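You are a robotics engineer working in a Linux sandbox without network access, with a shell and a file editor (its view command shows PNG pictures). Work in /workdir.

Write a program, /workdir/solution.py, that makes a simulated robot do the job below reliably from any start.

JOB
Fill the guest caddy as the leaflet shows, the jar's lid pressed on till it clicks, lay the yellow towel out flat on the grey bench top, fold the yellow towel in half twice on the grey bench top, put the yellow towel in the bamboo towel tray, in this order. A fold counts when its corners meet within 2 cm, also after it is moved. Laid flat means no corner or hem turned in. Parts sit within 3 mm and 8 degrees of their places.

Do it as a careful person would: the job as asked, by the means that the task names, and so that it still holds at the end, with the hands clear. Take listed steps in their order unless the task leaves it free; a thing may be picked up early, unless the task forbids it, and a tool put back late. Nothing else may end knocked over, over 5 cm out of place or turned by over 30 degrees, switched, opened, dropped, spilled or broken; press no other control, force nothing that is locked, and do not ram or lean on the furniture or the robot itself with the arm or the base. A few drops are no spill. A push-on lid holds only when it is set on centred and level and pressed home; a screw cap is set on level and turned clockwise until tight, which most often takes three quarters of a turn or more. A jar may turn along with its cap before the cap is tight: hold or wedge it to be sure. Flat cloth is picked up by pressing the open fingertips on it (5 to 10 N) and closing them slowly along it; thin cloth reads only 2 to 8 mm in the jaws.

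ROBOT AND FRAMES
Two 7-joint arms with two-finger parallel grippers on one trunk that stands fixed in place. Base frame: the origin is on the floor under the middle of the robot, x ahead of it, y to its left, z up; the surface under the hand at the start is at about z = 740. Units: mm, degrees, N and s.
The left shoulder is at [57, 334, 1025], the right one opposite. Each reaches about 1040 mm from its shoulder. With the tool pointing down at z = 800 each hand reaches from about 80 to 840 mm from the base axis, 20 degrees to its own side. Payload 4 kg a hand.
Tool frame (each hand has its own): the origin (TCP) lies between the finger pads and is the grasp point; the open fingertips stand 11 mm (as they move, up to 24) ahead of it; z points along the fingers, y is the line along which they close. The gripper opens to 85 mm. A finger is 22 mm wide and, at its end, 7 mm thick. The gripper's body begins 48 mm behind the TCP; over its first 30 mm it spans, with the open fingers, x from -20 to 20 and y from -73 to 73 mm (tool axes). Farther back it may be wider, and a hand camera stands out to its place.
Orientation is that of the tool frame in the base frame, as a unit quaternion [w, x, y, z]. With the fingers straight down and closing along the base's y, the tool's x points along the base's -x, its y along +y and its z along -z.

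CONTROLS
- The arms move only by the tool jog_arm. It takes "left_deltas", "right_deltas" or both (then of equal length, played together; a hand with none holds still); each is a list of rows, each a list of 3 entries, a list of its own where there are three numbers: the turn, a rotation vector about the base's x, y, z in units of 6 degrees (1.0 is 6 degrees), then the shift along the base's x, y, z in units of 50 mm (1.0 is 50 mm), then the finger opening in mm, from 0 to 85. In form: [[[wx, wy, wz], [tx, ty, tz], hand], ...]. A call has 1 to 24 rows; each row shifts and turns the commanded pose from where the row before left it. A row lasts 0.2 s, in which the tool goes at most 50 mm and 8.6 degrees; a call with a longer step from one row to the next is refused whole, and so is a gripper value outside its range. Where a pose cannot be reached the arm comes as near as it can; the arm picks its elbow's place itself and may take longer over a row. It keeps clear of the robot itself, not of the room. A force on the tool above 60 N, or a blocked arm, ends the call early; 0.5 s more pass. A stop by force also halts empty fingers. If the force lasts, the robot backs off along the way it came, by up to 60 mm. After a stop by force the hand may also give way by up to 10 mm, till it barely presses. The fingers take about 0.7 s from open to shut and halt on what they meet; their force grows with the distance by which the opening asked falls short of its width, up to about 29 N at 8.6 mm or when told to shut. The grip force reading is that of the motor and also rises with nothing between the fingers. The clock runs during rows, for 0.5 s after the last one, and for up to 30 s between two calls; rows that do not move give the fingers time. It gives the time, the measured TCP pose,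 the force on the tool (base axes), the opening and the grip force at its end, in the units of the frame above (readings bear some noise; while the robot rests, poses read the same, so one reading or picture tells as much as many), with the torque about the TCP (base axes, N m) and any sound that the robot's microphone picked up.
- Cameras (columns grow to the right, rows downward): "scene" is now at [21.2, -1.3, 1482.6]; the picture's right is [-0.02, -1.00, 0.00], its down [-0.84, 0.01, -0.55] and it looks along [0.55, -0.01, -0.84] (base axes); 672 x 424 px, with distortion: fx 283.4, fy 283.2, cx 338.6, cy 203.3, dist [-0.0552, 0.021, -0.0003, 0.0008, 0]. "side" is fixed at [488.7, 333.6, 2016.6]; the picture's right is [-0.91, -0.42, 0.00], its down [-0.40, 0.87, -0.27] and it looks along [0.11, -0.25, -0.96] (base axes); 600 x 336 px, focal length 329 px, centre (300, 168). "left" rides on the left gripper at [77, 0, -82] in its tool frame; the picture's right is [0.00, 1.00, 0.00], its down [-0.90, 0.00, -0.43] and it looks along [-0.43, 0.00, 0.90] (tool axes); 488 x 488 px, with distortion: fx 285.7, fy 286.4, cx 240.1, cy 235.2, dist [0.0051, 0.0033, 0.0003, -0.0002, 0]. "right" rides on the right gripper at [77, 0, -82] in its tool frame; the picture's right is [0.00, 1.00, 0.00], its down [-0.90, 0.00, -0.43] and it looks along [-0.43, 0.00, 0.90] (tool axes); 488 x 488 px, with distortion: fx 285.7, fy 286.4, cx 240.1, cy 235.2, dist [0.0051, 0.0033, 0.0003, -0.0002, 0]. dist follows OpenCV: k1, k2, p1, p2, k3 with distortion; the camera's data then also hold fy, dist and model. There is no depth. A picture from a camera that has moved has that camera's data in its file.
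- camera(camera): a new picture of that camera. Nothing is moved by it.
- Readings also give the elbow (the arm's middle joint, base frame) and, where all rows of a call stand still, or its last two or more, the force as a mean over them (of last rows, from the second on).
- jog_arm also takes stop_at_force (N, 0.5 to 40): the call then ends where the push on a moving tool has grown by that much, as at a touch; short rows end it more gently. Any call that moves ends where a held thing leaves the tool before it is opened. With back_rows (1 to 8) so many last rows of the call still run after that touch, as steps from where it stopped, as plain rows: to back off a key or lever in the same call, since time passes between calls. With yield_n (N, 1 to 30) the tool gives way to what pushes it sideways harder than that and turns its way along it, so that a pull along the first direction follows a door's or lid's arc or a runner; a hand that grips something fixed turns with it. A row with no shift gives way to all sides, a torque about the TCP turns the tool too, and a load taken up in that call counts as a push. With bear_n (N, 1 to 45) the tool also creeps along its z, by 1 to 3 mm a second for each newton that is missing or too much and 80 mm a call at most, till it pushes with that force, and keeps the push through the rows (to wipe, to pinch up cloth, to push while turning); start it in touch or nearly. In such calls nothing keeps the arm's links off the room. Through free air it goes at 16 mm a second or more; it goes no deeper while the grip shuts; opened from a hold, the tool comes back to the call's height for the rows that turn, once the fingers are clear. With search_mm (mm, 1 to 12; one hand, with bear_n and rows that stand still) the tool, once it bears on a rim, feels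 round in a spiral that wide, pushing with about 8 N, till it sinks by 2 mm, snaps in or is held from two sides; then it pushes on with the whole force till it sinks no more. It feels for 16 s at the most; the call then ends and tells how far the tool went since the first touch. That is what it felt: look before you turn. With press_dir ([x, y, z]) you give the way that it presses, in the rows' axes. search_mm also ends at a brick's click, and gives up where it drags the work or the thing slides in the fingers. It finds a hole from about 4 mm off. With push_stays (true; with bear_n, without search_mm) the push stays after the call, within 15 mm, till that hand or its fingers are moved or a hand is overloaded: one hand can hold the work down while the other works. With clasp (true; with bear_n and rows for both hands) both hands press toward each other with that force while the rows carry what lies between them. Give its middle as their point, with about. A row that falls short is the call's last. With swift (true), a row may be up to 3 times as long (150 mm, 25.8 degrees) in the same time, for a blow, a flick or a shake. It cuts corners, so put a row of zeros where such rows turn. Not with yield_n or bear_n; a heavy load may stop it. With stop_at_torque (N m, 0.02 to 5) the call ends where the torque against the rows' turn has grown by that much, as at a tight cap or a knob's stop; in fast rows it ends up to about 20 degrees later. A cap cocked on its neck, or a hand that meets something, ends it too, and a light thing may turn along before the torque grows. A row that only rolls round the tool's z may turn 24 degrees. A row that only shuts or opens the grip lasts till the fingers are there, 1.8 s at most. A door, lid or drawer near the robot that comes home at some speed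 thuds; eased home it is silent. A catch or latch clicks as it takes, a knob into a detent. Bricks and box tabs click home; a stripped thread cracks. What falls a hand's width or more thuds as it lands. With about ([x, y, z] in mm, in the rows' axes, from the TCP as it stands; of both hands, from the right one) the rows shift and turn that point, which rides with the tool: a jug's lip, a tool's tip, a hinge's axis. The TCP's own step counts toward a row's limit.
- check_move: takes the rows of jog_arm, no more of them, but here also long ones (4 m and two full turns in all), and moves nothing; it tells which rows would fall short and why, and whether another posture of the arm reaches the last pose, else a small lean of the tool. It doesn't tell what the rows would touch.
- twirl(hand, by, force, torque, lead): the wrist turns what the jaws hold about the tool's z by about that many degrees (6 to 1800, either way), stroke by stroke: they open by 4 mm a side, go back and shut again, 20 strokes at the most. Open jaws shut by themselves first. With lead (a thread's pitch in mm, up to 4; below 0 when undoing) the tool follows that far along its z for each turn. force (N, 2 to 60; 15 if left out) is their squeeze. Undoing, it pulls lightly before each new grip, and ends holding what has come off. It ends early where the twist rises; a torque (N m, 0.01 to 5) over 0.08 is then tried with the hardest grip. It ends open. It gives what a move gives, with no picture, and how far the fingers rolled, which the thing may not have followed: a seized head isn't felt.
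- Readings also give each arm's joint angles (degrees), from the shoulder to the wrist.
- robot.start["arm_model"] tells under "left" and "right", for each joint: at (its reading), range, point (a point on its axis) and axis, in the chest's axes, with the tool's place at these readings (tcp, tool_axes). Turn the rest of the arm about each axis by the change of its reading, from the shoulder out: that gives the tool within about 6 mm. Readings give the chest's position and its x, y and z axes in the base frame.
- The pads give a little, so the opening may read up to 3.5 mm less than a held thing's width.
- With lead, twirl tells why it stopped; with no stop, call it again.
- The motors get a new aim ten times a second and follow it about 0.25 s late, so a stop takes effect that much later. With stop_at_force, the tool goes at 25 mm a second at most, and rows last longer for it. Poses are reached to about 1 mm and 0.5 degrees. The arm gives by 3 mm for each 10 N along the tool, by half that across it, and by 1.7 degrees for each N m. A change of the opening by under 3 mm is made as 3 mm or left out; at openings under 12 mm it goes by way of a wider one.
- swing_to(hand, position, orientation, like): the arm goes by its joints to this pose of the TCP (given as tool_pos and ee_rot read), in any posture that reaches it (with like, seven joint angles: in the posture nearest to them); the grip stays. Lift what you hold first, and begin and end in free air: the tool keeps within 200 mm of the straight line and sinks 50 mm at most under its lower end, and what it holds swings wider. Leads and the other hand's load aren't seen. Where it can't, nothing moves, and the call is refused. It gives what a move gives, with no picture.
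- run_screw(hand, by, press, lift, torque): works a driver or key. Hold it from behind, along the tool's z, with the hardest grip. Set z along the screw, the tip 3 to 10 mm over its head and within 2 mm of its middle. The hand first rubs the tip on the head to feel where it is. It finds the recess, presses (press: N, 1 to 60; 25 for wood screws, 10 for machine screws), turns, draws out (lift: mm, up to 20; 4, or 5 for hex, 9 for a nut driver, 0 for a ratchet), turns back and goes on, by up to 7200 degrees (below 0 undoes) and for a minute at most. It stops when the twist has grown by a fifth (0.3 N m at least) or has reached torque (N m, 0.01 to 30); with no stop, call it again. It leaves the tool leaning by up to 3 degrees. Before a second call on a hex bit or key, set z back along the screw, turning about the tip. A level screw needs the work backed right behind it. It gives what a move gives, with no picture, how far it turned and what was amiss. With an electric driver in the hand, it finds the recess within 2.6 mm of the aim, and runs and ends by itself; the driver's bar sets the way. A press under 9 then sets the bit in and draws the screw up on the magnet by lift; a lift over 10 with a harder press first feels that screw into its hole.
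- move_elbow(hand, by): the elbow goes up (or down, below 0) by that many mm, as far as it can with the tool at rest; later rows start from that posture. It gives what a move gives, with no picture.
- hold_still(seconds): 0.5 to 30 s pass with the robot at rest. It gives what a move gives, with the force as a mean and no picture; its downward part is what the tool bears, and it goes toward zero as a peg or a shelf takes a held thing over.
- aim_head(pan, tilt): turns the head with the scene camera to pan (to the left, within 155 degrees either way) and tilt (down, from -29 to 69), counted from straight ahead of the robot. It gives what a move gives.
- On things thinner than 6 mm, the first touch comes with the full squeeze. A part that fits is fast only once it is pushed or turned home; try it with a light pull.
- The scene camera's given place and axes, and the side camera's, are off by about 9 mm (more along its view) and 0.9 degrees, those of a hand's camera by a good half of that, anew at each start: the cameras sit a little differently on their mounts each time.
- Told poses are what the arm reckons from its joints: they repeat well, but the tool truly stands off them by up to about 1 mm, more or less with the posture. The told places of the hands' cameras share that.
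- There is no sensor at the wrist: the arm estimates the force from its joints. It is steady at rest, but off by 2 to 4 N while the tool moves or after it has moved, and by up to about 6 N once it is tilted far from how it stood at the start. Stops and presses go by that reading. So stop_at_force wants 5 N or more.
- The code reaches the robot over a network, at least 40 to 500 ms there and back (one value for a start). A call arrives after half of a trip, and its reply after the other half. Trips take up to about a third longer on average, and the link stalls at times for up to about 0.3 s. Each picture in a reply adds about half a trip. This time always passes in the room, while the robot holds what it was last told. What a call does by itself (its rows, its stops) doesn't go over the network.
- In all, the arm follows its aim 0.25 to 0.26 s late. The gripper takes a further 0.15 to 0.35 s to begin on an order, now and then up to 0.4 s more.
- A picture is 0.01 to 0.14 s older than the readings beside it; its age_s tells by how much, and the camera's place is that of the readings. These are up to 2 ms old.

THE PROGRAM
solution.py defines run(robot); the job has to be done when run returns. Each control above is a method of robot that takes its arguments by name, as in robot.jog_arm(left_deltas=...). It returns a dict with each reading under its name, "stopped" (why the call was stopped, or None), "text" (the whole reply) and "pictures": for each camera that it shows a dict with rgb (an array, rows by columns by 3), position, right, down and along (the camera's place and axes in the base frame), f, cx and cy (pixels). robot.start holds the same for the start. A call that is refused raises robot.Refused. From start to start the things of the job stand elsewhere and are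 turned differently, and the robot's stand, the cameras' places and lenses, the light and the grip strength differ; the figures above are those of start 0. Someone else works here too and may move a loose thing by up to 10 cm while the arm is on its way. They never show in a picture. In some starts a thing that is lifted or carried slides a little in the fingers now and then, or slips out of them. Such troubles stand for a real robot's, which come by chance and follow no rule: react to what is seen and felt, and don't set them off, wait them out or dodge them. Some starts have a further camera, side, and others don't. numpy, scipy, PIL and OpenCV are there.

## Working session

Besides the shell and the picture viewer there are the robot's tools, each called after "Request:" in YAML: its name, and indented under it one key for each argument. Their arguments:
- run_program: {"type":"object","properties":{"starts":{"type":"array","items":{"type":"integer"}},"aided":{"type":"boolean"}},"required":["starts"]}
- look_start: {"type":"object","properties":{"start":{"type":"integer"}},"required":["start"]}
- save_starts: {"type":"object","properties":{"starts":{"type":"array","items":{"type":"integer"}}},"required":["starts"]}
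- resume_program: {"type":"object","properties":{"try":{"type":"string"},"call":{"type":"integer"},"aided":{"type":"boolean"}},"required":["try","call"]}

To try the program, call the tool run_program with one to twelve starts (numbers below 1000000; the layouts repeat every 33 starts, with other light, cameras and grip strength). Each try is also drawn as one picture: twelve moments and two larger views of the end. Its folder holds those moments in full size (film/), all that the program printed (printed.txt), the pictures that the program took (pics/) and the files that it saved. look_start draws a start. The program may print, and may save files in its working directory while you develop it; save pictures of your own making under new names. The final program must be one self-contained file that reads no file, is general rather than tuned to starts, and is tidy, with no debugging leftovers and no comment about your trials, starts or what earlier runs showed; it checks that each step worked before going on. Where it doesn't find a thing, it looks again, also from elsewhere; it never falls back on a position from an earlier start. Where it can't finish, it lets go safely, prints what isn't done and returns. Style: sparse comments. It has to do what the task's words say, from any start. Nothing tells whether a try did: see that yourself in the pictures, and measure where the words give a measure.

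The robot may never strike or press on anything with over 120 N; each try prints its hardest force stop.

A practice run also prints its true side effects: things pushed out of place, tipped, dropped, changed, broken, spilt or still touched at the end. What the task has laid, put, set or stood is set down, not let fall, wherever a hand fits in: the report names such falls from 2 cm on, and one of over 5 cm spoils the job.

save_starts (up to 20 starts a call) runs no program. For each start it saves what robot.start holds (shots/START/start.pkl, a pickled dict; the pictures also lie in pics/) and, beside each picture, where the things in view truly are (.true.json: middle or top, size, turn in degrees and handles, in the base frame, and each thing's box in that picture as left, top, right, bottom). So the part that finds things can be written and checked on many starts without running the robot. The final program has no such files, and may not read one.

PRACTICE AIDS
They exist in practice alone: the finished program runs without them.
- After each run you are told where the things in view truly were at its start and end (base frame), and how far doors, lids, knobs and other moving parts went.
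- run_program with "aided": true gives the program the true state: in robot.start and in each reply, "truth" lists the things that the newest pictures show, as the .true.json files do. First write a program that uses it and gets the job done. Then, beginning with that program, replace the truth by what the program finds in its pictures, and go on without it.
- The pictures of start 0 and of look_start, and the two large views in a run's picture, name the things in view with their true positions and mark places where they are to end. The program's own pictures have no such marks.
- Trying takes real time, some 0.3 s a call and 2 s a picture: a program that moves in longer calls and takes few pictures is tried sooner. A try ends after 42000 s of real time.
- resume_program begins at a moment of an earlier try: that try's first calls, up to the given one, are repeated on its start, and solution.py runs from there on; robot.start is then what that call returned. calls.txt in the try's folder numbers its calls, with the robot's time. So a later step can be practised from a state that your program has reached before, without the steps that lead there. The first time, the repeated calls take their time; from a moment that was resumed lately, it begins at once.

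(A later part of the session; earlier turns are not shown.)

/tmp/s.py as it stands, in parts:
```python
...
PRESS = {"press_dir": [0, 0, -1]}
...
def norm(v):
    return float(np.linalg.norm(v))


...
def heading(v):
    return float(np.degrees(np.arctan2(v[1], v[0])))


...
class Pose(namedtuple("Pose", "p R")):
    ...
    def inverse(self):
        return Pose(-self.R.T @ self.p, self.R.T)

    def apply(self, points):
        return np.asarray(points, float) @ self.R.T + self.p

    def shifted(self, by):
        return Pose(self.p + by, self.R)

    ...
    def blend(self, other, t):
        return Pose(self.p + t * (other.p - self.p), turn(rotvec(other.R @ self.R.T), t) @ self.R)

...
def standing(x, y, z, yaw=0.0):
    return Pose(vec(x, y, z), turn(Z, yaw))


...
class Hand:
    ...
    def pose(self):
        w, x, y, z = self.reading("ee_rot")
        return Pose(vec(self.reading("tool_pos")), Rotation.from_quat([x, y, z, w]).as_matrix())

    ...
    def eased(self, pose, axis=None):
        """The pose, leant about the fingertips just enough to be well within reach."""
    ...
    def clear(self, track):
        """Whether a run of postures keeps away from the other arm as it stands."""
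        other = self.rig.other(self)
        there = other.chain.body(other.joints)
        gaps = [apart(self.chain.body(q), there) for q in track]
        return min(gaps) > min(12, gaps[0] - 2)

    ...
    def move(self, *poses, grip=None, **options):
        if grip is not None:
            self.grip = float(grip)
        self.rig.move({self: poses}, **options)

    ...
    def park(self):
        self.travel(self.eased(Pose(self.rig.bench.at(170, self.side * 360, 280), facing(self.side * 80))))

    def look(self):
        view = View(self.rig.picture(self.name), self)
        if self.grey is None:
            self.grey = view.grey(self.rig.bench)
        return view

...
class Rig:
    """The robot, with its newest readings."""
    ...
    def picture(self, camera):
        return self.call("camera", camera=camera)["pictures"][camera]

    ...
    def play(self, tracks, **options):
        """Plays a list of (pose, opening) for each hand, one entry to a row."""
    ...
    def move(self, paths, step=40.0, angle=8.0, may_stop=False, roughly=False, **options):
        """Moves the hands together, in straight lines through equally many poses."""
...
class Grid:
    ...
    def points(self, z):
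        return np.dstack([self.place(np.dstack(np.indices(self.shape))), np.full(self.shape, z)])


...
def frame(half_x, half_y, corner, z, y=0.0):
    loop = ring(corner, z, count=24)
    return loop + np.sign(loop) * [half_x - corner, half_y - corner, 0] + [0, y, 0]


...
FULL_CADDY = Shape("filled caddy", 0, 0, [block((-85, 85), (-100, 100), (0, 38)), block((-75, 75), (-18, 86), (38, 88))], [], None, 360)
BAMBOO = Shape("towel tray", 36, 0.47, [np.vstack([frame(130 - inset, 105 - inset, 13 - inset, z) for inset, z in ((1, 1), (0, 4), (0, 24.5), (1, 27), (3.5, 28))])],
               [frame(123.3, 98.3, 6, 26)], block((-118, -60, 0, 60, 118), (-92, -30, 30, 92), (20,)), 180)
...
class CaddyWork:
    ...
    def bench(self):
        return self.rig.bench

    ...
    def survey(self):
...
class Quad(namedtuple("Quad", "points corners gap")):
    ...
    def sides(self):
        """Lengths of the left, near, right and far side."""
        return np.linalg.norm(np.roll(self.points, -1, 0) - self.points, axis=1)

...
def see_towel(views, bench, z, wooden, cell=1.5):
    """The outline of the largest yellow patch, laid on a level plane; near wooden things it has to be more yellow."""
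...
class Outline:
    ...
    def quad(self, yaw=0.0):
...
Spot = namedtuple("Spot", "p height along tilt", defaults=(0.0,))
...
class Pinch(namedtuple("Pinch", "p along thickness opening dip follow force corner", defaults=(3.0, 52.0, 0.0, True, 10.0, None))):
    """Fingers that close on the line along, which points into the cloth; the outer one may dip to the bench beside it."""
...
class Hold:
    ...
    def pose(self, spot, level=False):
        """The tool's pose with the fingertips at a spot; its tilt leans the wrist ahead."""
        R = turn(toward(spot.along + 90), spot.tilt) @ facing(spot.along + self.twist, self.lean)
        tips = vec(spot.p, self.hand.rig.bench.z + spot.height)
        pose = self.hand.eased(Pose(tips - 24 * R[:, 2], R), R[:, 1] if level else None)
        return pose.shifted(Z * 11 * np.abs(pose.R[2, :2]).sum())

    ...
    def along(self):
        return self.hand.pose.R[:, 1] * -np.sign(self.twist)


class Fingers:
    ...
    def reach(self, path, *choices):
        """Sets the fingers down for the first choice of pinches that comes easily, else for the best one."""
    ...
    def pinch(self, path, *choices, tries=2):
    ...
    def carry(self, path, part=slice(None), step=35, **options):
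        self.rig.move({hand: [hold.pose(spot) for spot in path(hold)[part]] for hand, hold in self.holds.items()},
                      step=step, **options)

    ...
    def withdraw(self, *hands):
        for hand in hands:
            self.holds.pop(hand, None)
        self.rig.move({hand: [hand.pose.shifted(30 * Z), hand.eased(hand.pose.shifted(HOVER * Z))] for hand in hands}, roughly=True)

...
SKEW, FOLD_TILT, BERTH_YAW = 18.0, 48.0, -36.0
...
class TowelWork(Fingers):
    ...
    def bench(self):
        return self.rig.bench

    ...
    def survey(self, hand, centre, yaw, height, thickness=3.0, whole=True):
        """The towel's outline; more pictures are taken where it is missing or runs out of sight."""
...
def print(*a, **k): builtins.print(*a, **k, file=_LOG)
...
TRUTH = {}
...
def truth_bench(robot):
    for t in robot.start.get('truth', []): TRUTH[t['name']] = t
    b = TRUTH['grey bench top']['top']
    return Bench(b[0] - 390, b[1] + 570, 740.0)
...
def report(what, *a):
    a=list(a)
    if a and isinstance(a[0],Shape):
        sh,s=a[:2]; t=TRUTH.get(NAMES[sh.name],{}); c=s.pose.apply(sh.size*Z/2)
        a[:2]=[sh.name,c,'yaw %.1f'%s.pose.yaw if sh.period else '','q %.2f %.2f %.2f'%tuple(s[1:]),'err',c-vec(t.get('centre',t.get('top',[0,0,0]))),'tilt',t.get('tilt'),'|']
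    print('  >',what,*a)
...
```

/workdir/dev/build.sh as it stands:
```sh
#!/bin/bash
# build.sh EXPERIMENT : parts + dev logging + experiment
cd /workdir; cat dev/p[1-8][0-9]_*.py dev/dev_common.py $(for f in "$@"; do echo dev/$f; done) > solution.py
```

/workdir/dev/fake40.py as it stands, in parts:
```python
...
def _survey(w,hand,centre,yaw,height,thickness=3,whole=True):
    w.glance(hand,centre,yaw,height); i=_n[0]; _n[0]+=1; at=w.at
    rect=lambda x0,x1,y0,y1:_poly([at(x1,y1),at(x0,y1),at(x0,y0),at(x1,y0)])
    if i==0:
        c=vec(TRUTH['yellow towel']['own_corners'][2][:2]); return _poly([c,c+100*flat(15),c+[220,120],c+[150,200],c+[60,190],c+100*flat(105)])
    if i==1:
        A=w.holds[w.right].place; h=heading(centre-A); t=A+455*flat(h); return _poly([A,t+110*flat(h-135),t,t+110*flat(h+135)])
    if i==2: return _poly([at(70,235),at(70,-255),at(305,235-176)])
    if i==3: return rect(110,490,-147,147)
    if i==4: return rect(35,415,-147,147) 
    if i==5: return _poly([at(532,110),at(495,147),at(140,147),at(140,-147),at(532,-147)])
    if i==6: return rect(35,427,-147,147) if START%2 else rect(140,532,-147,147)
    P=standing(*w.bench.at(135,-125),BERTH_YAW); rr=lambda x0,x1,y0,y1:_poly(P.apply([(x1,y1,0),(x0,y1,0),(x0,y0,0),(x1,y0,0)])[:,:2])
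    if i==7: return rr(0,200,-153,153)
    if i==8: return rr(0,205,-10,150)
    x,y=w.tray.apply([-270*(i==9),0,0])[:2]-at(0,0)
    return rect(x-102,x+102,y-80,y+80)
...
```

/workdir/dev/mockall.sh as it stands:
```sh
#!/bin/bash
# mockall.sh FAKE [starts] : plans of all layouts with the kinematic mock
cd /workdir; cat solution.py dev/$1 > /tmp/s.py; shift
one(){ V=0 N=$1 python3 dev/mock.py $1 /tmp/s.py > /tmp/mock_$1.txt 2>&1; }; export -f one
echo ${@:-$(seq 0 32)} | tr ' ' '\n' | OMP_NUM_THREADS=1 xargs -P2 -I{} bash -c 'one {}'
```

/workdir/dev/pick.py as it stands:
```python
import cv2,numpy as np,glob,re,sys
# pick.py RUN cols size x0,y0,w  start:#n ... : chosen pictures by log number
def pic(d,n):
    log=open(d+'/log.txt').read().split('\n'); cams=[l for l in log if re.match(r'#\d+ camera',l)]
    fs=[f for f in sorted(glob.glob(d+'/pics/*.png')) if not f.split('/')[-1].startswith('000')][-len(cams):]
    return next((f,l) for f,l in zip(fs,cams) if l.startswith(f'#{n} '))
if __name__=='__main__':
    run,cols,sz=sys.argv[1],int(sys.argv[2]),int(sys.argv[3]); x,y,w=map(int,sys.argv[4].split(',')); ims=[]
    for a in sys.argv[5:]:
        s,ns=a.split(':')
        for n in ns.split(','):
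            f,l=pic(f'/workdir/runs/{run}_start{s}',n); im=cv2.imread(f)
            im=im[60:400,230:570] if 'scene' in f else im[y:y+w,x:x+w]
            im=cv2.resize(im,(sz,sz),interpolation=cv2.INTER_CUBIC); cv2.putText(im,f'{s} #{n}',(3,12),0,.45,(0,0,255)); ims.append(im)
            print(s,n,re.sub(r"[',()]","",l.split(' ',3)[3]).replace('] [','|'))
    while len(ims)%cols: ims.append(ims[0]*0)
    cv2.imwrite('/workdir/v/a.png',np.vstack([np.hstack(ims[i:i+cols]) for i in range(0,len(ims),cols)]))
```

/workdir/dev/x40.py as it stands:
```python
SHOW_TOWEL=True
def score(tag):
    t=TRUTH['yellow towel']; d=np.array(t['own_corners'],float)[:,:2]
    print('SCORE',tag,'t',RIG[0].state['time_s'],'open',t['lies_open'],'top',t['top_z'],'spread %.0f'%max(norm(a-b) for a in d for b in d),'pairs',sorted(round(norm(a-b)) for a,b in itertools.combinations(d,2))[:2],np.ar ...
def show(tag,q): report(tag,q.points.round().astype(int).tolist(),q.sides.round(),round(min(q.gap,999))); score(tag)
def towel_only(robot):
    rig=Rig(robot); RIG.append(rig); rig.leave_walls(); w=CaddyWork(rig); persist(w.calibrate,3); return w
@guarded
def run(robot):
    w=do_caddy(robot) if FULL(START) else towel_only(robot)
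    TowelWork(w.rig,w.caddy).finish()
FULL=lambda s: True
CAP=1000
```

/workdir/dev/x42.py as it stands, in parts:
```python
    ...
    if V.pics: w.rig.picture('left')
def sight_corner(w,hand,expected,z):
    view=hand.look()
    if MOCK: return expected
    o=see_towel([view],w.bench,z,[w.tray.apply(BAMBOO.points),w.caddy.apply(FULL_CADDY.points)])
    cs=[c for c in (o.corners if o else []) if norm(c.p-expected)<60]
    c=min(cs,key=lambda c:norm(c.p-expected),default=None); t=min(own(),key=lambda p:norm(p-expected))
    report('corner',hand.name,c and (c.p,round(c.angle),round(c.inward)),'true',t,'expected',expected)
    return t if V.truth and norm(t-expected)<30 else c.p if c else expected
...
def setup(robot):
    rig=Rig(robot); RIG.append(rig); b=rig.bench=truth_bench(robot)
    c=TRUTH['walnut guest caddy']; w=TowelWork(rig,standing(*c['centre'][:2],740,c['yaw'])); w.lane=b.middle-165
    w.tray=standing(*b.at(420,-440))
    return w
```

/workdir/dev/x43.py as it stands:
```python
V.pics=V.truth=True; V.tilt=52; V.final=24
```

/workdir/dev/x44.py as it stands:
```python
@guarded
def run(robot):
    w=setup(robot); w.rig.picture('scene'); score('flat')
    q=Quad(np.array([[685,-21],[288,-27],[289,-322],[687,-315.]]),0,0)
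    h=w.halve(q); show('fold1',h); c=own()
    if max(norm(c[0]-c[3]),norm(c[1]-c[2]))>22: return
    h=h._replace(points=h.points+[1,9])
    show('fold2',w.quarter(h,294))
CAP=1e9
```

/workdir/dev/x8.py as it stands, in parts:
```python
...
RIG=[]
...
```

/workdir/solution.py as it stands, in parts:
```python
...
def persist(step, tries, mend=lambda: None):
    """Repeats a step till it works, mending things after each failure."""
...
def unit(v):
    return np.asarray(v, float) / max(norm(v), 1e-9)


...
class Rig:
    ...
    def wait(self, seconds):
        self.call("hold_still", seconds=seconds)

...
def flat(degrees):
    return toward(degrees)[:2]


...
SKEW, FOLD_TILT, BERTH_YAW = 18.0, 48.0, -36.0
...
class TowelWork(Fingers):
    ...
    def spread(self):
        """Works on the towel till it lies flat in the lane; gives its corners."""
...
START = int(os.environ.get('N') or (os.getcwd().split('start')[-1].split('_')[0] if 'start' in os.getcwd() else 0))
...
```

View /workdir/v/a.png

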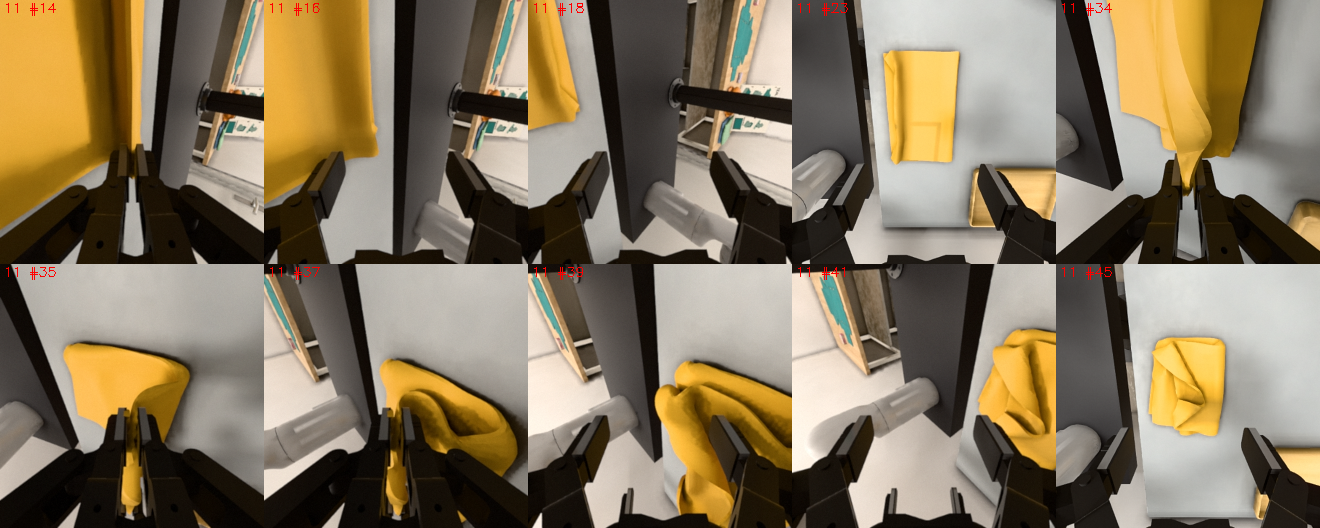

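```bash
cd /workdir; cat > dev/x45.py <<'EOF'
MOCK='V' in os.environ
class V: e=11; final=16; short=3; sag=0; tilt=48; truth=False; pics=False; H=535; rot=0.7
def own(): return np.array(TRUTH['yellow towel']['own_corners'],float)[:,:2]
def frame_of(left,right,z): return standing(*(left+right)/2,z,heading(left-right)-90)
def snap(w):
    if V.pics: w.rig.picture('left')
def sight_corner(w,hand,expected,z):
    view=hand.look()
    if MOCK: return expected
    o=see_towel([view],w.bench,z,[w.tray.apply(BAMBOO.points),w.caddy.apply(FULL_CADDY.points)])
    cs=[c for c in (o.corners if o else []) if norm(c.p-expected)<60]
    c=min(cs,key=lambda c:norm(c.p-expected),default=None); t=min(own(),key=lambda p:norm(p-expected))
    report('corner',hand.name,c and (c.p,round(c.angle),round(c.inward)),'true',t,'expected',expected)
    return t if V.truth and norm(t-expected)<50 else c.p if c else expected
def turn_over(w,ahead):
    w.rig.play({hand: [(hand.pose.shifted(-hold.along * (opening / 2 - 6) + Z * max(0, hold.along[2] * (opening - 12))), opening)
                       for opening in (24, 36, 48, 60, 70, 70, 70, 70)] for hand, hold in w.holds.items()}); snap(w)
    w.rig.move({hand: [hand.eased(hand.pose.shifted(run * ahead + rise * Z)) for run, rise in ((45, 32), (70, 45))] for hand in w.holds}, step=8); snap(w)
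def halve(w,quad):
    print('CARRY'); rig=w.rig; z=w.bench.z
    home=frame_of(quad.points[0],quad.points[3],z); berth=standing(V.H,w.lane,z); length,width=quad.sides[::2].mean(),quad.sides[3]
    pinches={h:Pinch(home.apply([-31,h.side*(width/2-11),0])[:2],home.yaw+180) for h in rig.hands}
    depth=53; half=length/2; top=half-depth
    def at(frame,st): return lambda hold:[Spot(frame.apply([a,hold.hand.side*(width/2-11),0])[:2],h,frame.yaw+180,t) for a,h,t in st]
    def arc(a,t): r=top-V.sag*np.sin(np.radians(2*a)); return half-r*np.cos(np.radians(a)),r*np.sin(np.radians(a)),t
    lift=at(home,[(-depth,70,0)]); over=at(berth,[(140,250,0),(half,top,0),arc(70,0),arc(48,0)])
    down=[arc(40,V.tilt*.8),(depth+V.short+10,V.final+25,V.tilt),(depth+V.short,V.final,V.tilt)]; away=[(30,72,V.tilt),(5,85,V.tilt),(25,170,V.tilt*.4)]
    w.pinch(lambda hold:lift(hold)+over(hold)+at(berth,down+away)(hold),pinches)
    w.carry(lambda hold:lift(hold)+over(hold),slice(2),step=25); w.carry(over,slice(1,None),step=18)
    seen=[sight_corner(w,h,berth.apply([0,h.side*width/2,0])[:2],z+3) for h in rig.hands]; hem=frame_of(*seen,z)
    report('goal',berth.inverse().apply(hem.p),round(hem.yaw-berth.yaw,1),round(norm(seen[0]-seen[1])))
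    goal=hem@standing(0,V.e,0,-np.degrees(V.rot*V.e/half))
    w.carry(at(goal,down),step=12); snap(w)
    report('tilts',[round(float(np.degrees(np.arcsin(-hold.along[2])))) for hold in w.holds.values()])
    turn_over(w,-hem.R[:,0]); w.carry(at(goal,away),slice(2,None)); w.holds.clear(); snap(w)
    if not MOCK: rig.picture('right'); score('fold0')
    end=standing(*w.bench.at(135,-125),BERTH_YAW)
    frames=[Pose(hem.blend(end,t).p,hem.blend(end,r).R) for t,r in ((0.3,0),(0.6,0.1),(0.85,0.5),(1,1))]
    spot=lambda f,h:f.apply([28,h.side*(width/2-28),0])[:2]
    path=lambda hold:[Spot(spot(f,hold.hand),11,f.yaw) for f in frames]
    w.reach(path,{h:Pinch(spot(hem,h),hem.yaw,9,0) for h in rig.hands}); w.carry(path,step=12,bear_n=5,**PRESS); w.withdraw(*rig.hands)
    w.left.park()
    return w.survey(w.right,end.apply([95,0,0])[:2],BERTH_YAW-90,330,7).quad(BERTH_YAW)
TowelWork.halve=halve
def setup(robot):
    rig=Rig(robot); RIG.append(rig); b=rig.bench=truth_bench(robot)
    c=TRUTH['walnut guest caddy']; w=TowelWork(rig,standing(*c['centre'][:2],740,c['yaw'])); w.lane=b.middle-165
    w.tray=standing(*b.at(420,-440))
    return w
EOF
echo 'V.pics=V.truth=True' > dev/x43.py
dev/build.sh x8.py x40.py x45.py; dev/mockall.sh fake40.py 7 16 17 32 3 24; for n in 7 16 17 32 3 24; do echo == $n; sed -n '/CARRY/,$p' /tmp/mock_$n.txt | grep 'plan\|tilts\|LIMIT\|ARMS\|Error\|Trouble' | head -4 | sed 's/array//g; s/  */ /g' | cut -c1-130; done
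```

```text
== 7
 > plan 6.0 [('right', -90, 0, 52.0, ([ 606. , -309.1])), ('left', -90, 0, 52.0, ([606. , -37.1]))]
 > tilts [46, 48]
 > plan 1.6 [('right', 90, -16, 0, ([ 563. , -292.1])), ('left', 90, 0, 0, ([563. , -54.1]))]
 > plan 5.4 [('right', -90, -16, 78, ([ 409.8, -331.6])), ('left', -90, 0, 78, ([ 286. , -241.7]))]
== 16
 > Trouble the towel cannot be taken there
 > plan 0.5 [('right', 90, 0, 36, ([ 619.1, -233.2]))]
 > plan 0.5 [('left', 90, 0, 36, ([ 487.5, -141.3]))]
 > Trouble no third corner showed
== 17
 > plan 4.9 [('right', 90, 0, 52.0, ([ 606. , -399.2])), ('left', -90, 0, 52.0, ([ 606. , -127.2]))]
 > tilts [46, 48]
 > plan 3.2 [('right', -90, -16, 0, ([ 563. , -382.2])), ('left', 90, 0, 0, ([ 563. , -144.2]))]
 > plan 5.9 [('right', 90, 0, 78, ([ 409.8, -431.6])), ('left', -90, 0, 78, ([ 286. , -341.7]))]
== 32
 > plan 7.8 [('right', -90, 0, 52.0, ([ 711. , -207.9])), ('left', -90, 16, 52.0, ([711. , 64.1]))]
 > tilts [48, 48]
 > plan 0.8 [('right', 90, 0, 0, ([ 563. , -190.9])), ('left', 90, 0, 0, ([563. , 47.1]))]
 > plan 0.4 [('right', 90, 0, 78, ([ 409.8, -231.6])), ('left', -90, 0, 78, ([ 286. , -141.7]))]
== 3
 > plan 5.3 [('right', -90, 0, 52.0, ([ 606. , -332.2])), ('left', -90, 0, 52.0, ([606. , -60.2]))]
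 > tilts [44, 48]
 > plan 1.8 [('right', 90, -16, 0, ([ 563. , -315.2])), ('left', 90, 0, 0, ([563. , -77.2]))]
 > plan 3.2 [('right', 90, 0, 78, ([ 409.8, -381.6])), ('left', -90, 0, 78, ([ 286. , -291.7]))]
== 24
 > plan 4.9 [('right', 90, 0, 52.0, ([ 711. , -248.5])), ('left', -90, 0, 52.0, ([711. , 23.5]))]
 > tilts [48, 48]
 > plan 2.4 [('right', 90, 0, 0, ([ 563. , -231.5])), ('left', 90, 0, 0, ([563. , 6.5]))]
 > plan 1.3 [('right', 90, 0, 78, ([ 409.8, -281.6])), ('left', -90, 0, 78, ([ 286. , -191.7]))]
```

```bash
cd /workdir; dev/build.sh x8.py x40.py x45.py x43.py x44.py
```

```text
(no output)
```

Request:
resume_program:
  try: "018_start11"
  call: 58
  aided: true

```text
start 11: the program ran to its end; ended at 224 s after 31 calls; force stops 0; side effects: none; picture: runs/053_start11/film.png
truly, at the start (base frame, mm): walnut guest caddy middle [614.0, 190.0, 753.0], turned -112.0 degrees; green shampoo bottle middle [730.0, 430.0, 786.0], turned -86.0 degrees; yellow conditioner bottle middle [723.0, 519.0, 786.0], turned -86.0 degrees; blue shower gel bottle middle [733.0, 385.0, 786.0], turned -86.0 degrees; pink body milk bottle middle [727.0, 475.0, 786.0], turned -86.0 degrees; cotton pad jar middle [655.0, 494.0, 769.0], turned -86.0 degrees; white tumbler middle [662.0, 399.0, 785.0], turned -86.0 degrees; guest soap dish middle [523.0, 472.0, 754.0], turned -86.0 degrees; lavender soap bar middle [588.0, 484.0, 758.0], turned -86.0 degrees; wooden jar lid middle [592.0, 394.0, 754.0], turned -86.0 degrees; yellow towel middle [622.0, -98.0, 762.0], its own corners [[636.0, 6.0, 743.0], [538.0, -87.0, 754.0], [489.0, -192.0, 744.0], [680.0, -18.0, 766.0]], 25% lying open; grey bench top top [600.0, -10.0, 740.0], turned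 -90.0 degrees; bamboo towel tray top [630.0, -450.0, 746.0], turned -90.0 degrees; cream toiletries tray middle [624.0, 442.0, 746.0], turned -86.0 degrees
truly, at the end (base frame, mm): walnut guest caddy middle [614.0, 190.0, 753.0], turned -112.0 degrees; green shampoo bottle middle [730.0, 430.0, 786.0], turned -86.0 degrees; yellow conditioner bottle middle [723.0, 519.0, 786.0], turned -86.0 degrees; blue shower gel bottle middle [733.0, 385.0, 786.0], turned -86.0 degrees; pink body milk bottle middle [727.0, 475.0, 786.0], turned -86.0 degrees; cotton pad jar middle [655.0, 494.0, 769.0], turned -86.0 degrees; white tumbler middle [662.0, 399.0, 785.0], turned -86.0 degrees; guest soap dish middle [523.0, 472.0, 754.0], turned -86.0 degrees; lavender soap bar middle [588.0, 484.0, 758.0], turned -86.0 degrees; wooden jar lid middle [592.0, 394.0, 754.0], turned -86.0 degrees; yellow towel middle [446.0, -203.0, 747.0], its own corners [[508.0, -62.0, 759.0], [328.0, -294.0, 760.0], [279.0, -272.0, 743.0], [452.0, -35.0, 752.0]], 51% lying open; grey bench top top [600.0, -10.0, 740.0], turned -90.0 degrees; bamboo towel tray top [630.0, -450.0, 746.0], turned -90.0 degrees; cream toiletries tray middle [624.0, 442.0, 746.0], turned -86.0 degrees
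```

```bash
cd /workdir; grep -v 'jog_a\|swing\|hold_\|outline' runs/053_start11/log.txt | cut -c1-200 | sed 's/, /,/g'
```

```text
wall clock 1798671480.6318836
#1 camera scene ('[[685,-21,745],[687,-315,743],[289,-322,743],[288,-27,753]]',1.0,753.0)
SCORE flat t 132.1 open 1.0 top 753.0 spread 497 pairs [294,295] [[685,-21,745],[687,-315,743],[289,-322,743],[288,-27,753]]
CARRY
  > plan 4.1 [('right',90,0,52.0,array([ 655.9,-304.2])),('left',-90,0,52.0,array([654.1,-32.2]))]
  > pinched [6.5,6.7]
#10 camera left ('[[647,-28,834],[641,-322,830],[502,-318,743],[506,-26,753]]',0.52,864.0)
  > corner left (array([500.9,-28. ]),88,-44) true [506. -26.] expected [535. -28.]
#11 camera right ('[[647,-28,833],[642,-322,830],[502,-318,743],[506,-26,753]]',0.52,864.0)
  > corner right (array([ 502.,-326.]),91,45) true [ 502. -318.] expected [ 535. -322.]
  > goal [-31.   3.   0.] -0.8 292
#13 camera left ('[[586,-19,764],[568,-312,754],[504,-319,743],[506,-26,754]]',0.51,773.0)
  > tilts [38,48]
#15 camera left ('[[586,-19,761],[575,-312,755],[504,-319,743],[506,-26,753]]',0.51,776.0)
#17 camera left ('[[581,-16,756],[575,-312,755],[504,-319,743],[506,-26,753]]',0.51,766.0)
#19 camera left ('[[581,-16,756],[575,-312,755],[504,-319,743],[506,-26,753]]',0.51,766.0)
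#20 camera right ('[[581,-16,756],[575,-312,755],[504,-319,743],[506,-26,753]]',0.51,766.0)
SCORE fold0 t 181.1 open 0.51 top 766.0 spread 313 pairs [71,76] [[581,-16,756],[575,-312,755],[504,-319,743],[506,-26,753]]
  > plan 3.1 [('right',90,-16,0,array([ 530.4,-291.4])),('left',90,0,0,array([533.6,-53.4]))]
#31 camera right ('[[508,-62,759],[328,-294,760],[279,-272,743],[452,-35,752]]',0.51,761.0)
  > fold1 [[609,-148],[447,-43],[275,-277],[428,-389]] [193. 291. 190. 301.] 11
SCORE fold1 t 223.9 open 0.51 top 761.0 spread 311 pairs [54,62] [[508,-62,759],[328,-294,760],[279,-272,743],[452,-35,752]]
```

```bash
cd /workdir; python3 dev/pick.py 053 6 220 0,0,488 11:10,13,15,17,20,31 >/dev/null; grep '^#\(12\|14\|16\) jog' runs/053_start11/log.txt | cut -c1-250
```

```text
#12 jog_a t=172.8 w=205  l [548.9 -28.8 780.3] j[ 29  60 -37 108 116  64 -52] F[4.  0.7 2.4] o6.0 r [ 537.8 -298.2  781. ] j[ 24  43  21 137   7 -34  68] F[ 1.5 -0.8  0.9] o6.0  
#14 jog_a t=175.4 w=227  l [568.5 -29.2 801.5] j[ 27  57 -37 106 114  62 -47] F[1.9 0.3 2.1] o70.3 r [ 561.3 -299.6  798.6] j[ 23  40  21 132   9 -28  67] F[-0.9 -0.3 -0.5] o70.1  
#16 jog_a t=178.7 w=241  l [498.6 -28.1 847.7] j[ 31  50 -42 114 106  67 -50] F[ 2.  -0.7  1.6] o70.3 r [ 493.5 -298.7  845.5] j[ 26  25  22 136  10  -8  68] F[ 0.5  0.1 -0.2] o70.1  
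```

View /workdir/v/a.png

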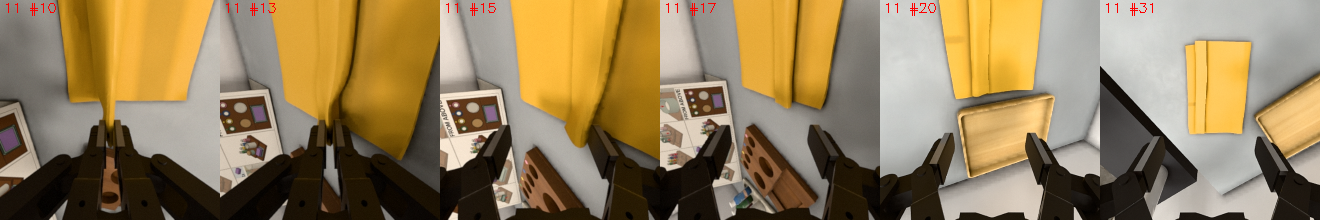

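```bash
cd /workdir; python3 dev/folds.py 047 048 049; for d in runs/049_start{132,133,134,137,144,148,149,164}; do echo $d; awk '/SCORE flat/{f=1} f&&/plan|pinched/{print; n++} n==2{exit}' $d/log.txt | sed 's/array//g; s/  */ /g' | tr '\n' ' '; grep 'SCORE flat' $d/log.txt | sed 's/.*\[\[/[[/; s/, /,/g'; done
```

```text
67|T1 B0|t337|F1 L-18 -3 R +2 -5 w296 [202 301 197 296]|F2 R -5+31 mid -9-15 R1-q -1 -5 moved +1 -6 sp37 [203 162 193 148]|s38|t34
69|T2 B0|t335 acw|F1 L-31-11 R -0-12 w296 [212 300 200 295]|F2 R -6+40 mid -4-15 R1-q +2 +2 moved -5 -8 sp44 [203 152 199 140]|s48|t47
71|T2 B0|t370|F1 L -9 +6 R -6 +5 w297 [201 301 200 300]|F2 R -6+12 mid +0 +1 R1-q +1 -2 moved +0 -4 sp13 [209 150 202 146]|s14|t16
80|T0 B0|t194|F1 L-17 -2 R +2 -4 w296 [202 300 198 297]|F2 R -5+32 mid -5-16 R1-q -2 -4 moved -3 -5 sp35 [207 162 193 138]|s35|t31
82|T1 B0|t282|F1 L-15 -6 R +4 -6 w296 [202 302 196 297]|F2 R -2+26 mid -6 -2 R1-q +4 +7 moved +2 -4 sp26 [208 163 198 138]|s27|t29
83|T0 B0|t319|F1 L-14 +5 R -6 +6 w296 [202 301 201 299]|F2 R -0+15 mid +1 -1 R1-q +9 +0 moved +2 -3 sp15 [212 155 193 141]|s15|t16
87|T0 B0|t204|F1 L -9 -5 R +4 -5 w297 [201 299 196 297]|F2 R +2+35 mid -6-18 R1-q -1 -6 moved -1 -8 sp41 [202 166 198 143]|s41|t38
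90|T0 B0|t265|F1 L-12 +2 R +1 -1 w295 [66 296 168 319]|F2 R-14+52 mid -9-76 R1-q-35-56 moved +1 -5 sp103 [200 126 205 124]|s106|t110
94|T0 B0|t204|F1 L-12 -4 R +5 -5 w296 [200 299 197 296]|F2 R +3+36 mid -2 -6 R1-q +2 -4 moved -4-15 sp36 [196 166 197 148]|s37|t38
96|T1 B0|t349|F1 L-11 +1 R +4 -1 w295 [202 300 196 298]|F2 R +2+28 mid +5 -5 R1-q +8 -3 moved -2 -8 sp28 [210 153 191 132]|s29|t27
132|T0 B0|t200|F1 L -6 +6 R -7 +4 w296 [201 301 201 300]|F2 R -7+16 mid +9 +2 R1-q +9 -0 moved -1 -7 sp18 [205 159 192 134]|s18|t22
133|T0 B0|t207|F1 L-17 -6 R +4 -8 w295 [202 301 194 296]|F2 R +1+29 mid -8-12 R1-q +1 -7 moved -3-10 sp35 [201 164 196 145]|s36|t32
134|T0 B0|t223|F1 L-15 -2 R +4 -6 w295 [200 300 197 299]|F2 R -4+31 mid -6-14 R1-q +0 -4 moved -1 -6 sp33 [203 161 193 142]|s33|t32
137|T0 B0|t229|F1 L -5 +3 R -6 +2 w296 [201 302 203 299]|F2 R-12+24 mid +5 -8 R1-q +0 -5 moved -3 -6 sp26 [208 160 201 132]|s26|t27
144|T0 B0|t231|F1 L-11 +0 R -2 -4 w293 [202 301 199 301]|F2 R -9+27 mid -5-10 R1-q -3 -6 moved +0 -9 sp28 [207 162 196 144]|s29|t27
148|T0 B0|t214|F1 L-15 +2 R -0 -1 w295 [201 302 200 297]|F2 R +4+26 mid +2 -3 R1-q+12 +8 moved -1 -1 sp26 [215 152 193 129]|s25|t27
149|T0 B0|t211|F1 L-13 +1 R +5 -2 w295 [202 302 197 299]|F2 R -5+31 mid-10-17 R1-q -2 -4 moved +2 -1 sp35 [207 162 195 143]|s36|t35
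156|T1 B0|t331 acw|F1 L+19+30 R -9+30 w297 [185 327 188 303]|F2 R -9 +0 mid +6-16 R1-q-10-34 moved -2 -3 sp36 [183 177 202 161]
164|T0 B0|t230|F1 L-20 +2 R-11 -2 w294 [203 301 201 300]|F2 R -8+22 mid+21 -4 R1-q+26 +4 moved -1 -3 sp38 [203 142 204 158]|s38|t132
runs/049_start132
 > plan 1.2 [('right', 90, 0, 56, ([ 450.5, -297.6])), ('left', 90, 0, 56, ([442.8, -28.3]))]  > pinched [6.0, 6.0] [[648,-12,746],[652,-307,746],[253,-315,745],[251,-17,743]]
runs/049_start133
 > plan 2.6 [('right', 90, 0, 56, ([ 444.7, -287.3])), ('left', 90, -16, 56, ([437.2, -20.3]))]  > pinched [6.8, 3.6] [[643,-4,745],[645,-299,743],[248,-306,744],[249,-10,744]]
runs/049_start134
 > plan 0.5 [('right', 90, 0, 56, ([ 438.6, -285.5])), ('left', 90, 0, 56, ([429.9, -18.4]))]  > pinched [8.1, 6.8] [[638,-3,746],[641,-297,745],[243,-305,744],[241,-7,743]]
runs/049_start137
 > plan 0.4 [('right', 90, 0, 56, ([ 440.1, -291.6])), ('left', 90, 0, 56, ([435.3, -23. ]))]  > pinched [5.2, 7.5] [[640,-7,745],[640,-303,743],[242,-306,743],[246,-9,747]]
runs/049_start144
 > plan 0.7 [('right', 90, 0, 56, ([ 441.7, -344.8])), ('left', 90, 0, 56, ([433. , -77.3]))]  > pinched [6.5, 4.0] [[638,-58,746],[642,-352,743],[244,-361,747],[241,-65,749]]
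runs/049_start148
 > plan 0.7 [('right', 90, 0, 56, ([ 496.7, -393.9])), ('left', 90, 0, 56, ([ 487.1, -124. ]))]  > pinched [8.1, 6.7] [[695,-110,744],[696,-406,746],[298,-409,743],[296,-110,743]]
runs/049_start149
 > plan 1.2 [('right', 90, 0, 56, ([ 434.5, -397.5])), ('left', 90, 0, 56, ([ 429.7, -128.4]))]  > pinched [8.8, 4.8] [[636,-114,744],[633,-411,743],[235,-408,743],[240,-111,743]]
runs/049_start164
 > plan 1.8 [('right', 90, 0, 56, ([ 443.1, -203.6])), ('left', -90, 0, 56, ([435.8, 63.8]))]  > pinched [6.8, 4.3] [[642,81,743],[642,-214,743],[245,-218,743],[247,80,748]]
```

```bash
cd /workdir; cat > dev/x46.py <<'EOF'
MOCK='V' in os.environ
def own(): return np.array(TRUTH['yellow towel']['own_corners'],float)
VAR=[dict(),dict(tl=30,tr=80),dict(tl=0,tr=80),dict(lat=60),dict(lat=-60),dict(line=22),dict(line=-22),dict(yaw=25),dict(yaw=-25),dict(roll=14),dict(roll=-14),dict(span=-16),dict(span=4),dict(tl=30,tr=30)]
VAR5=[dict(xb=b,e=e,t=t,r=r) for b,e,t,r in ((40,0,0,0),(40,14,0,0),(20,14,0,0),(60,14,0,0),(40,14,0,-4),(60,14,30,0),(20,14,-25,0),(40,-14,0,0),(40,14,0,0))]
def relay(w,quad):
    rig=w.rig; k5=START in K5; rig.picture('right'); c=own()[:,:2]; m=c.mean(0)
    I={('F' if p[0]>m[0] else 'N')+('L' if p[1]>m[1] else 'R'):i for i,p in enumerate(c)} if not MOCK else dict(FL=0,FR=1,NR=2,NL=3)
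    print('FACE','cw' if (I['FR']-I['FL'])%4==1 else 'acw')
    def measure(tag):
        rig.picture('left'); rig.picture('right'); f=own(); ac=unit((f[I['FL']]-f[I['FR']])*[1,1,0]); A=np.array([[ac[1],-ac[0],0],ac,Z])
        print('LAY',tag,'|',*(A@(f[I['NL']]-f[I['FL']])).round(),*(A@(f[I['NR']]-f[I['FR']])).round(),'|',*berth.inverse().apply((f[I['FL']]+f[I['FR']])/2).round(),round(heading(ac)-90-berth.yaw,1),[round(float(np.degrees(np.arcsin(-h.along[2])))) for h in w.holds.values()])
    berth=standing(*w.at(105,0),w.bench.z,-10)
    left,right=quad.points[:2].mean(0),quad.points[2:].mean(0); across=unit(left-right); yaw,half=heading(across)-90,norm(left-right)/2-13
    pinches={h:Pinch(p-15*h.side*across-32.7*k5*flat(yaw),yaw+SKEW,3,56,follow=False) for h,p in zip(rig.hands,(left,right))}
    def lay(tl=65,tr=65,lat=0,line=0,yaw=0,roll=0,span=0):
        st=((-25,205,1,1),(-25,175,1,1),(35,160,1,.4),(75,140,1,0),(115,85,.77,0),(145,50,.6,0),(177,14,.54,0))
        def path(hold):
            s=hold.hand.side; out=[]
            for i,(a,h,t,k) in enumerate(st):
                f=berth@standing(a,lat*(.5-k),0,line*k); on=i<5
                out.append(Spot(f.apply([0,s*(half+span*on),0])[:2],h+s*roll*(i<4),f.yaw+yaw*on,t*(tl if s>0 else tr)))
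            return out
        return path
    def lay5(xb=40,e=0,t=0,r=0):
        st=((-10,240,0,0),(0,199,0,0),(110,152,0,0),(xb,152,1,1),(xb,134,1,1),(xb+40,105,1,.7),(xb+85,58,1,.3),(xb+110,22,1,0))
        def path(hold):
            fs=[(berth@standing(a,e*k2,0,r*k2),h,k) for a,h,k,k2 in st]
            return [Spot(f.apply([0,hold.hand.side*half,0])[:2],h,f.yaw,t*k) for f,h,k in fs]
        return path
    up=lambda hold:[Spot(hold.pinch.p,70,yaw),Spot(hold.pinch.p,205,yaw)]
    w.pinch(lambda hold:up(hold)+(lay5() if k5 else lay())(hold),pinches); w.carry(up,step=30)
    n=START%13; todo=VAR5 if k5 else [VAR[0]]+VAR[1:][n:]+VAR[1:][:n]+[VAR[0]]
    for j,v in enumerate(todo):
        path=lay5(**v) if k5 else lay(**v); tag=str(v).replace("'",'').replace(' ','')
        try:
            if j: w.carry(path,slice(2,3) if k5 else slice(3,4),step=35)
            w.carry(path,slice(1),step=30); rig.wait(0.7)
            if j==0: measure('hang')
            if k5:
                w.carry(path,slice(1,3),step=16); measure('foot'); w.carry(path,slice(3,4),step=12); measure('back'); w.carry(path,slice(4,7),step=12)
            else: w.carry(path,slice(1,6),step=16)
            measure(tag)
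        except Trouble as t: print('Trouble',tag,t)
    w.carry(path,slice(-1,None),step=15); measure('down')
    if k5:
        rig.play({h:[(h.pose.shifted(hold.along*(g/2-4)),g) for g in (20,32,44,56,56)] for h,hold in w.holds.items()}); measure('open')
        rig.move({h:[h.eased(h.pose.shifted(berth.R@[25,0,12])),h.eased(h.pose.shifted(berth.R@[45,0,45]))] for h in pinches},step=10)
    else:
        rig.play({h:[(h.pose,24)] for h in pinches}); rig.move({h:[h.eased(h.pose.shifted(berth.R@[20,0,8])),h.eased(h.pose.shifted(berth.R@[40,0,46]))] for h in pinches},step=15)
    w.withdraw(*pinches); measure('free'); w.left.park(); show('fold1',w.survey(w.right,berth.apply([95,0,0])[:2],-90,330,7).quad(berth.yaw))
K5={166,170,176,197}
@guarded
def run(robot):
    w=towel_only(robot); w=TowelWork(w.rig,w.caddy); persist(w.prepare,2); q=w.spread(); score('flat'); relay(w,q)
CAP=430
EOF
dev/build.sh x8.py x40.py x46.py; cp solution.py /tmp/keep.py; sed -i 's/^K5=.*/K5={16,32}/' solution.py; dev/mockall.sh fake40.py 7 16 17 32; cp /tmp/keep.py solution.py; for n in 7 16 17 32; do echo == $n; sed -n '/FACE/,$p' /tmp/mock_$n.txt | grep 'plan\|LIMIT\|ARMS\|Error\|Trouble' | head -5 | sed 's/array//g; s/  */ /g' | cut -c1-130; grep -c LAY /tmp/mock_$n.txt; done
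```

```text
== 7
 > plan 0.0 [('right', -90, 0, 56, ([ 441. , -305.1])), ('left', 90, 0, 56, ([441. , -41.1]))]
18
== 16
 > plan 2.7 [('right', 90, 0, 56, ([ 563.3, -391.4])), ('left', 90, 0, 56, ([ 563.3, -127.4]))]
31
== 17
 > plan 1.7 [('right', 90, 0, 56, ([ 441. , -395.2])), ('left', 90, 0, 56, ([ 441. , -131.2]))]
18
== 32
 > plan 2.4 [('right', -90, 0, 56, ([ 513.3, -203.9])), ('left', 90, 0, 56, ([513.3, 60.1]))]
31
```

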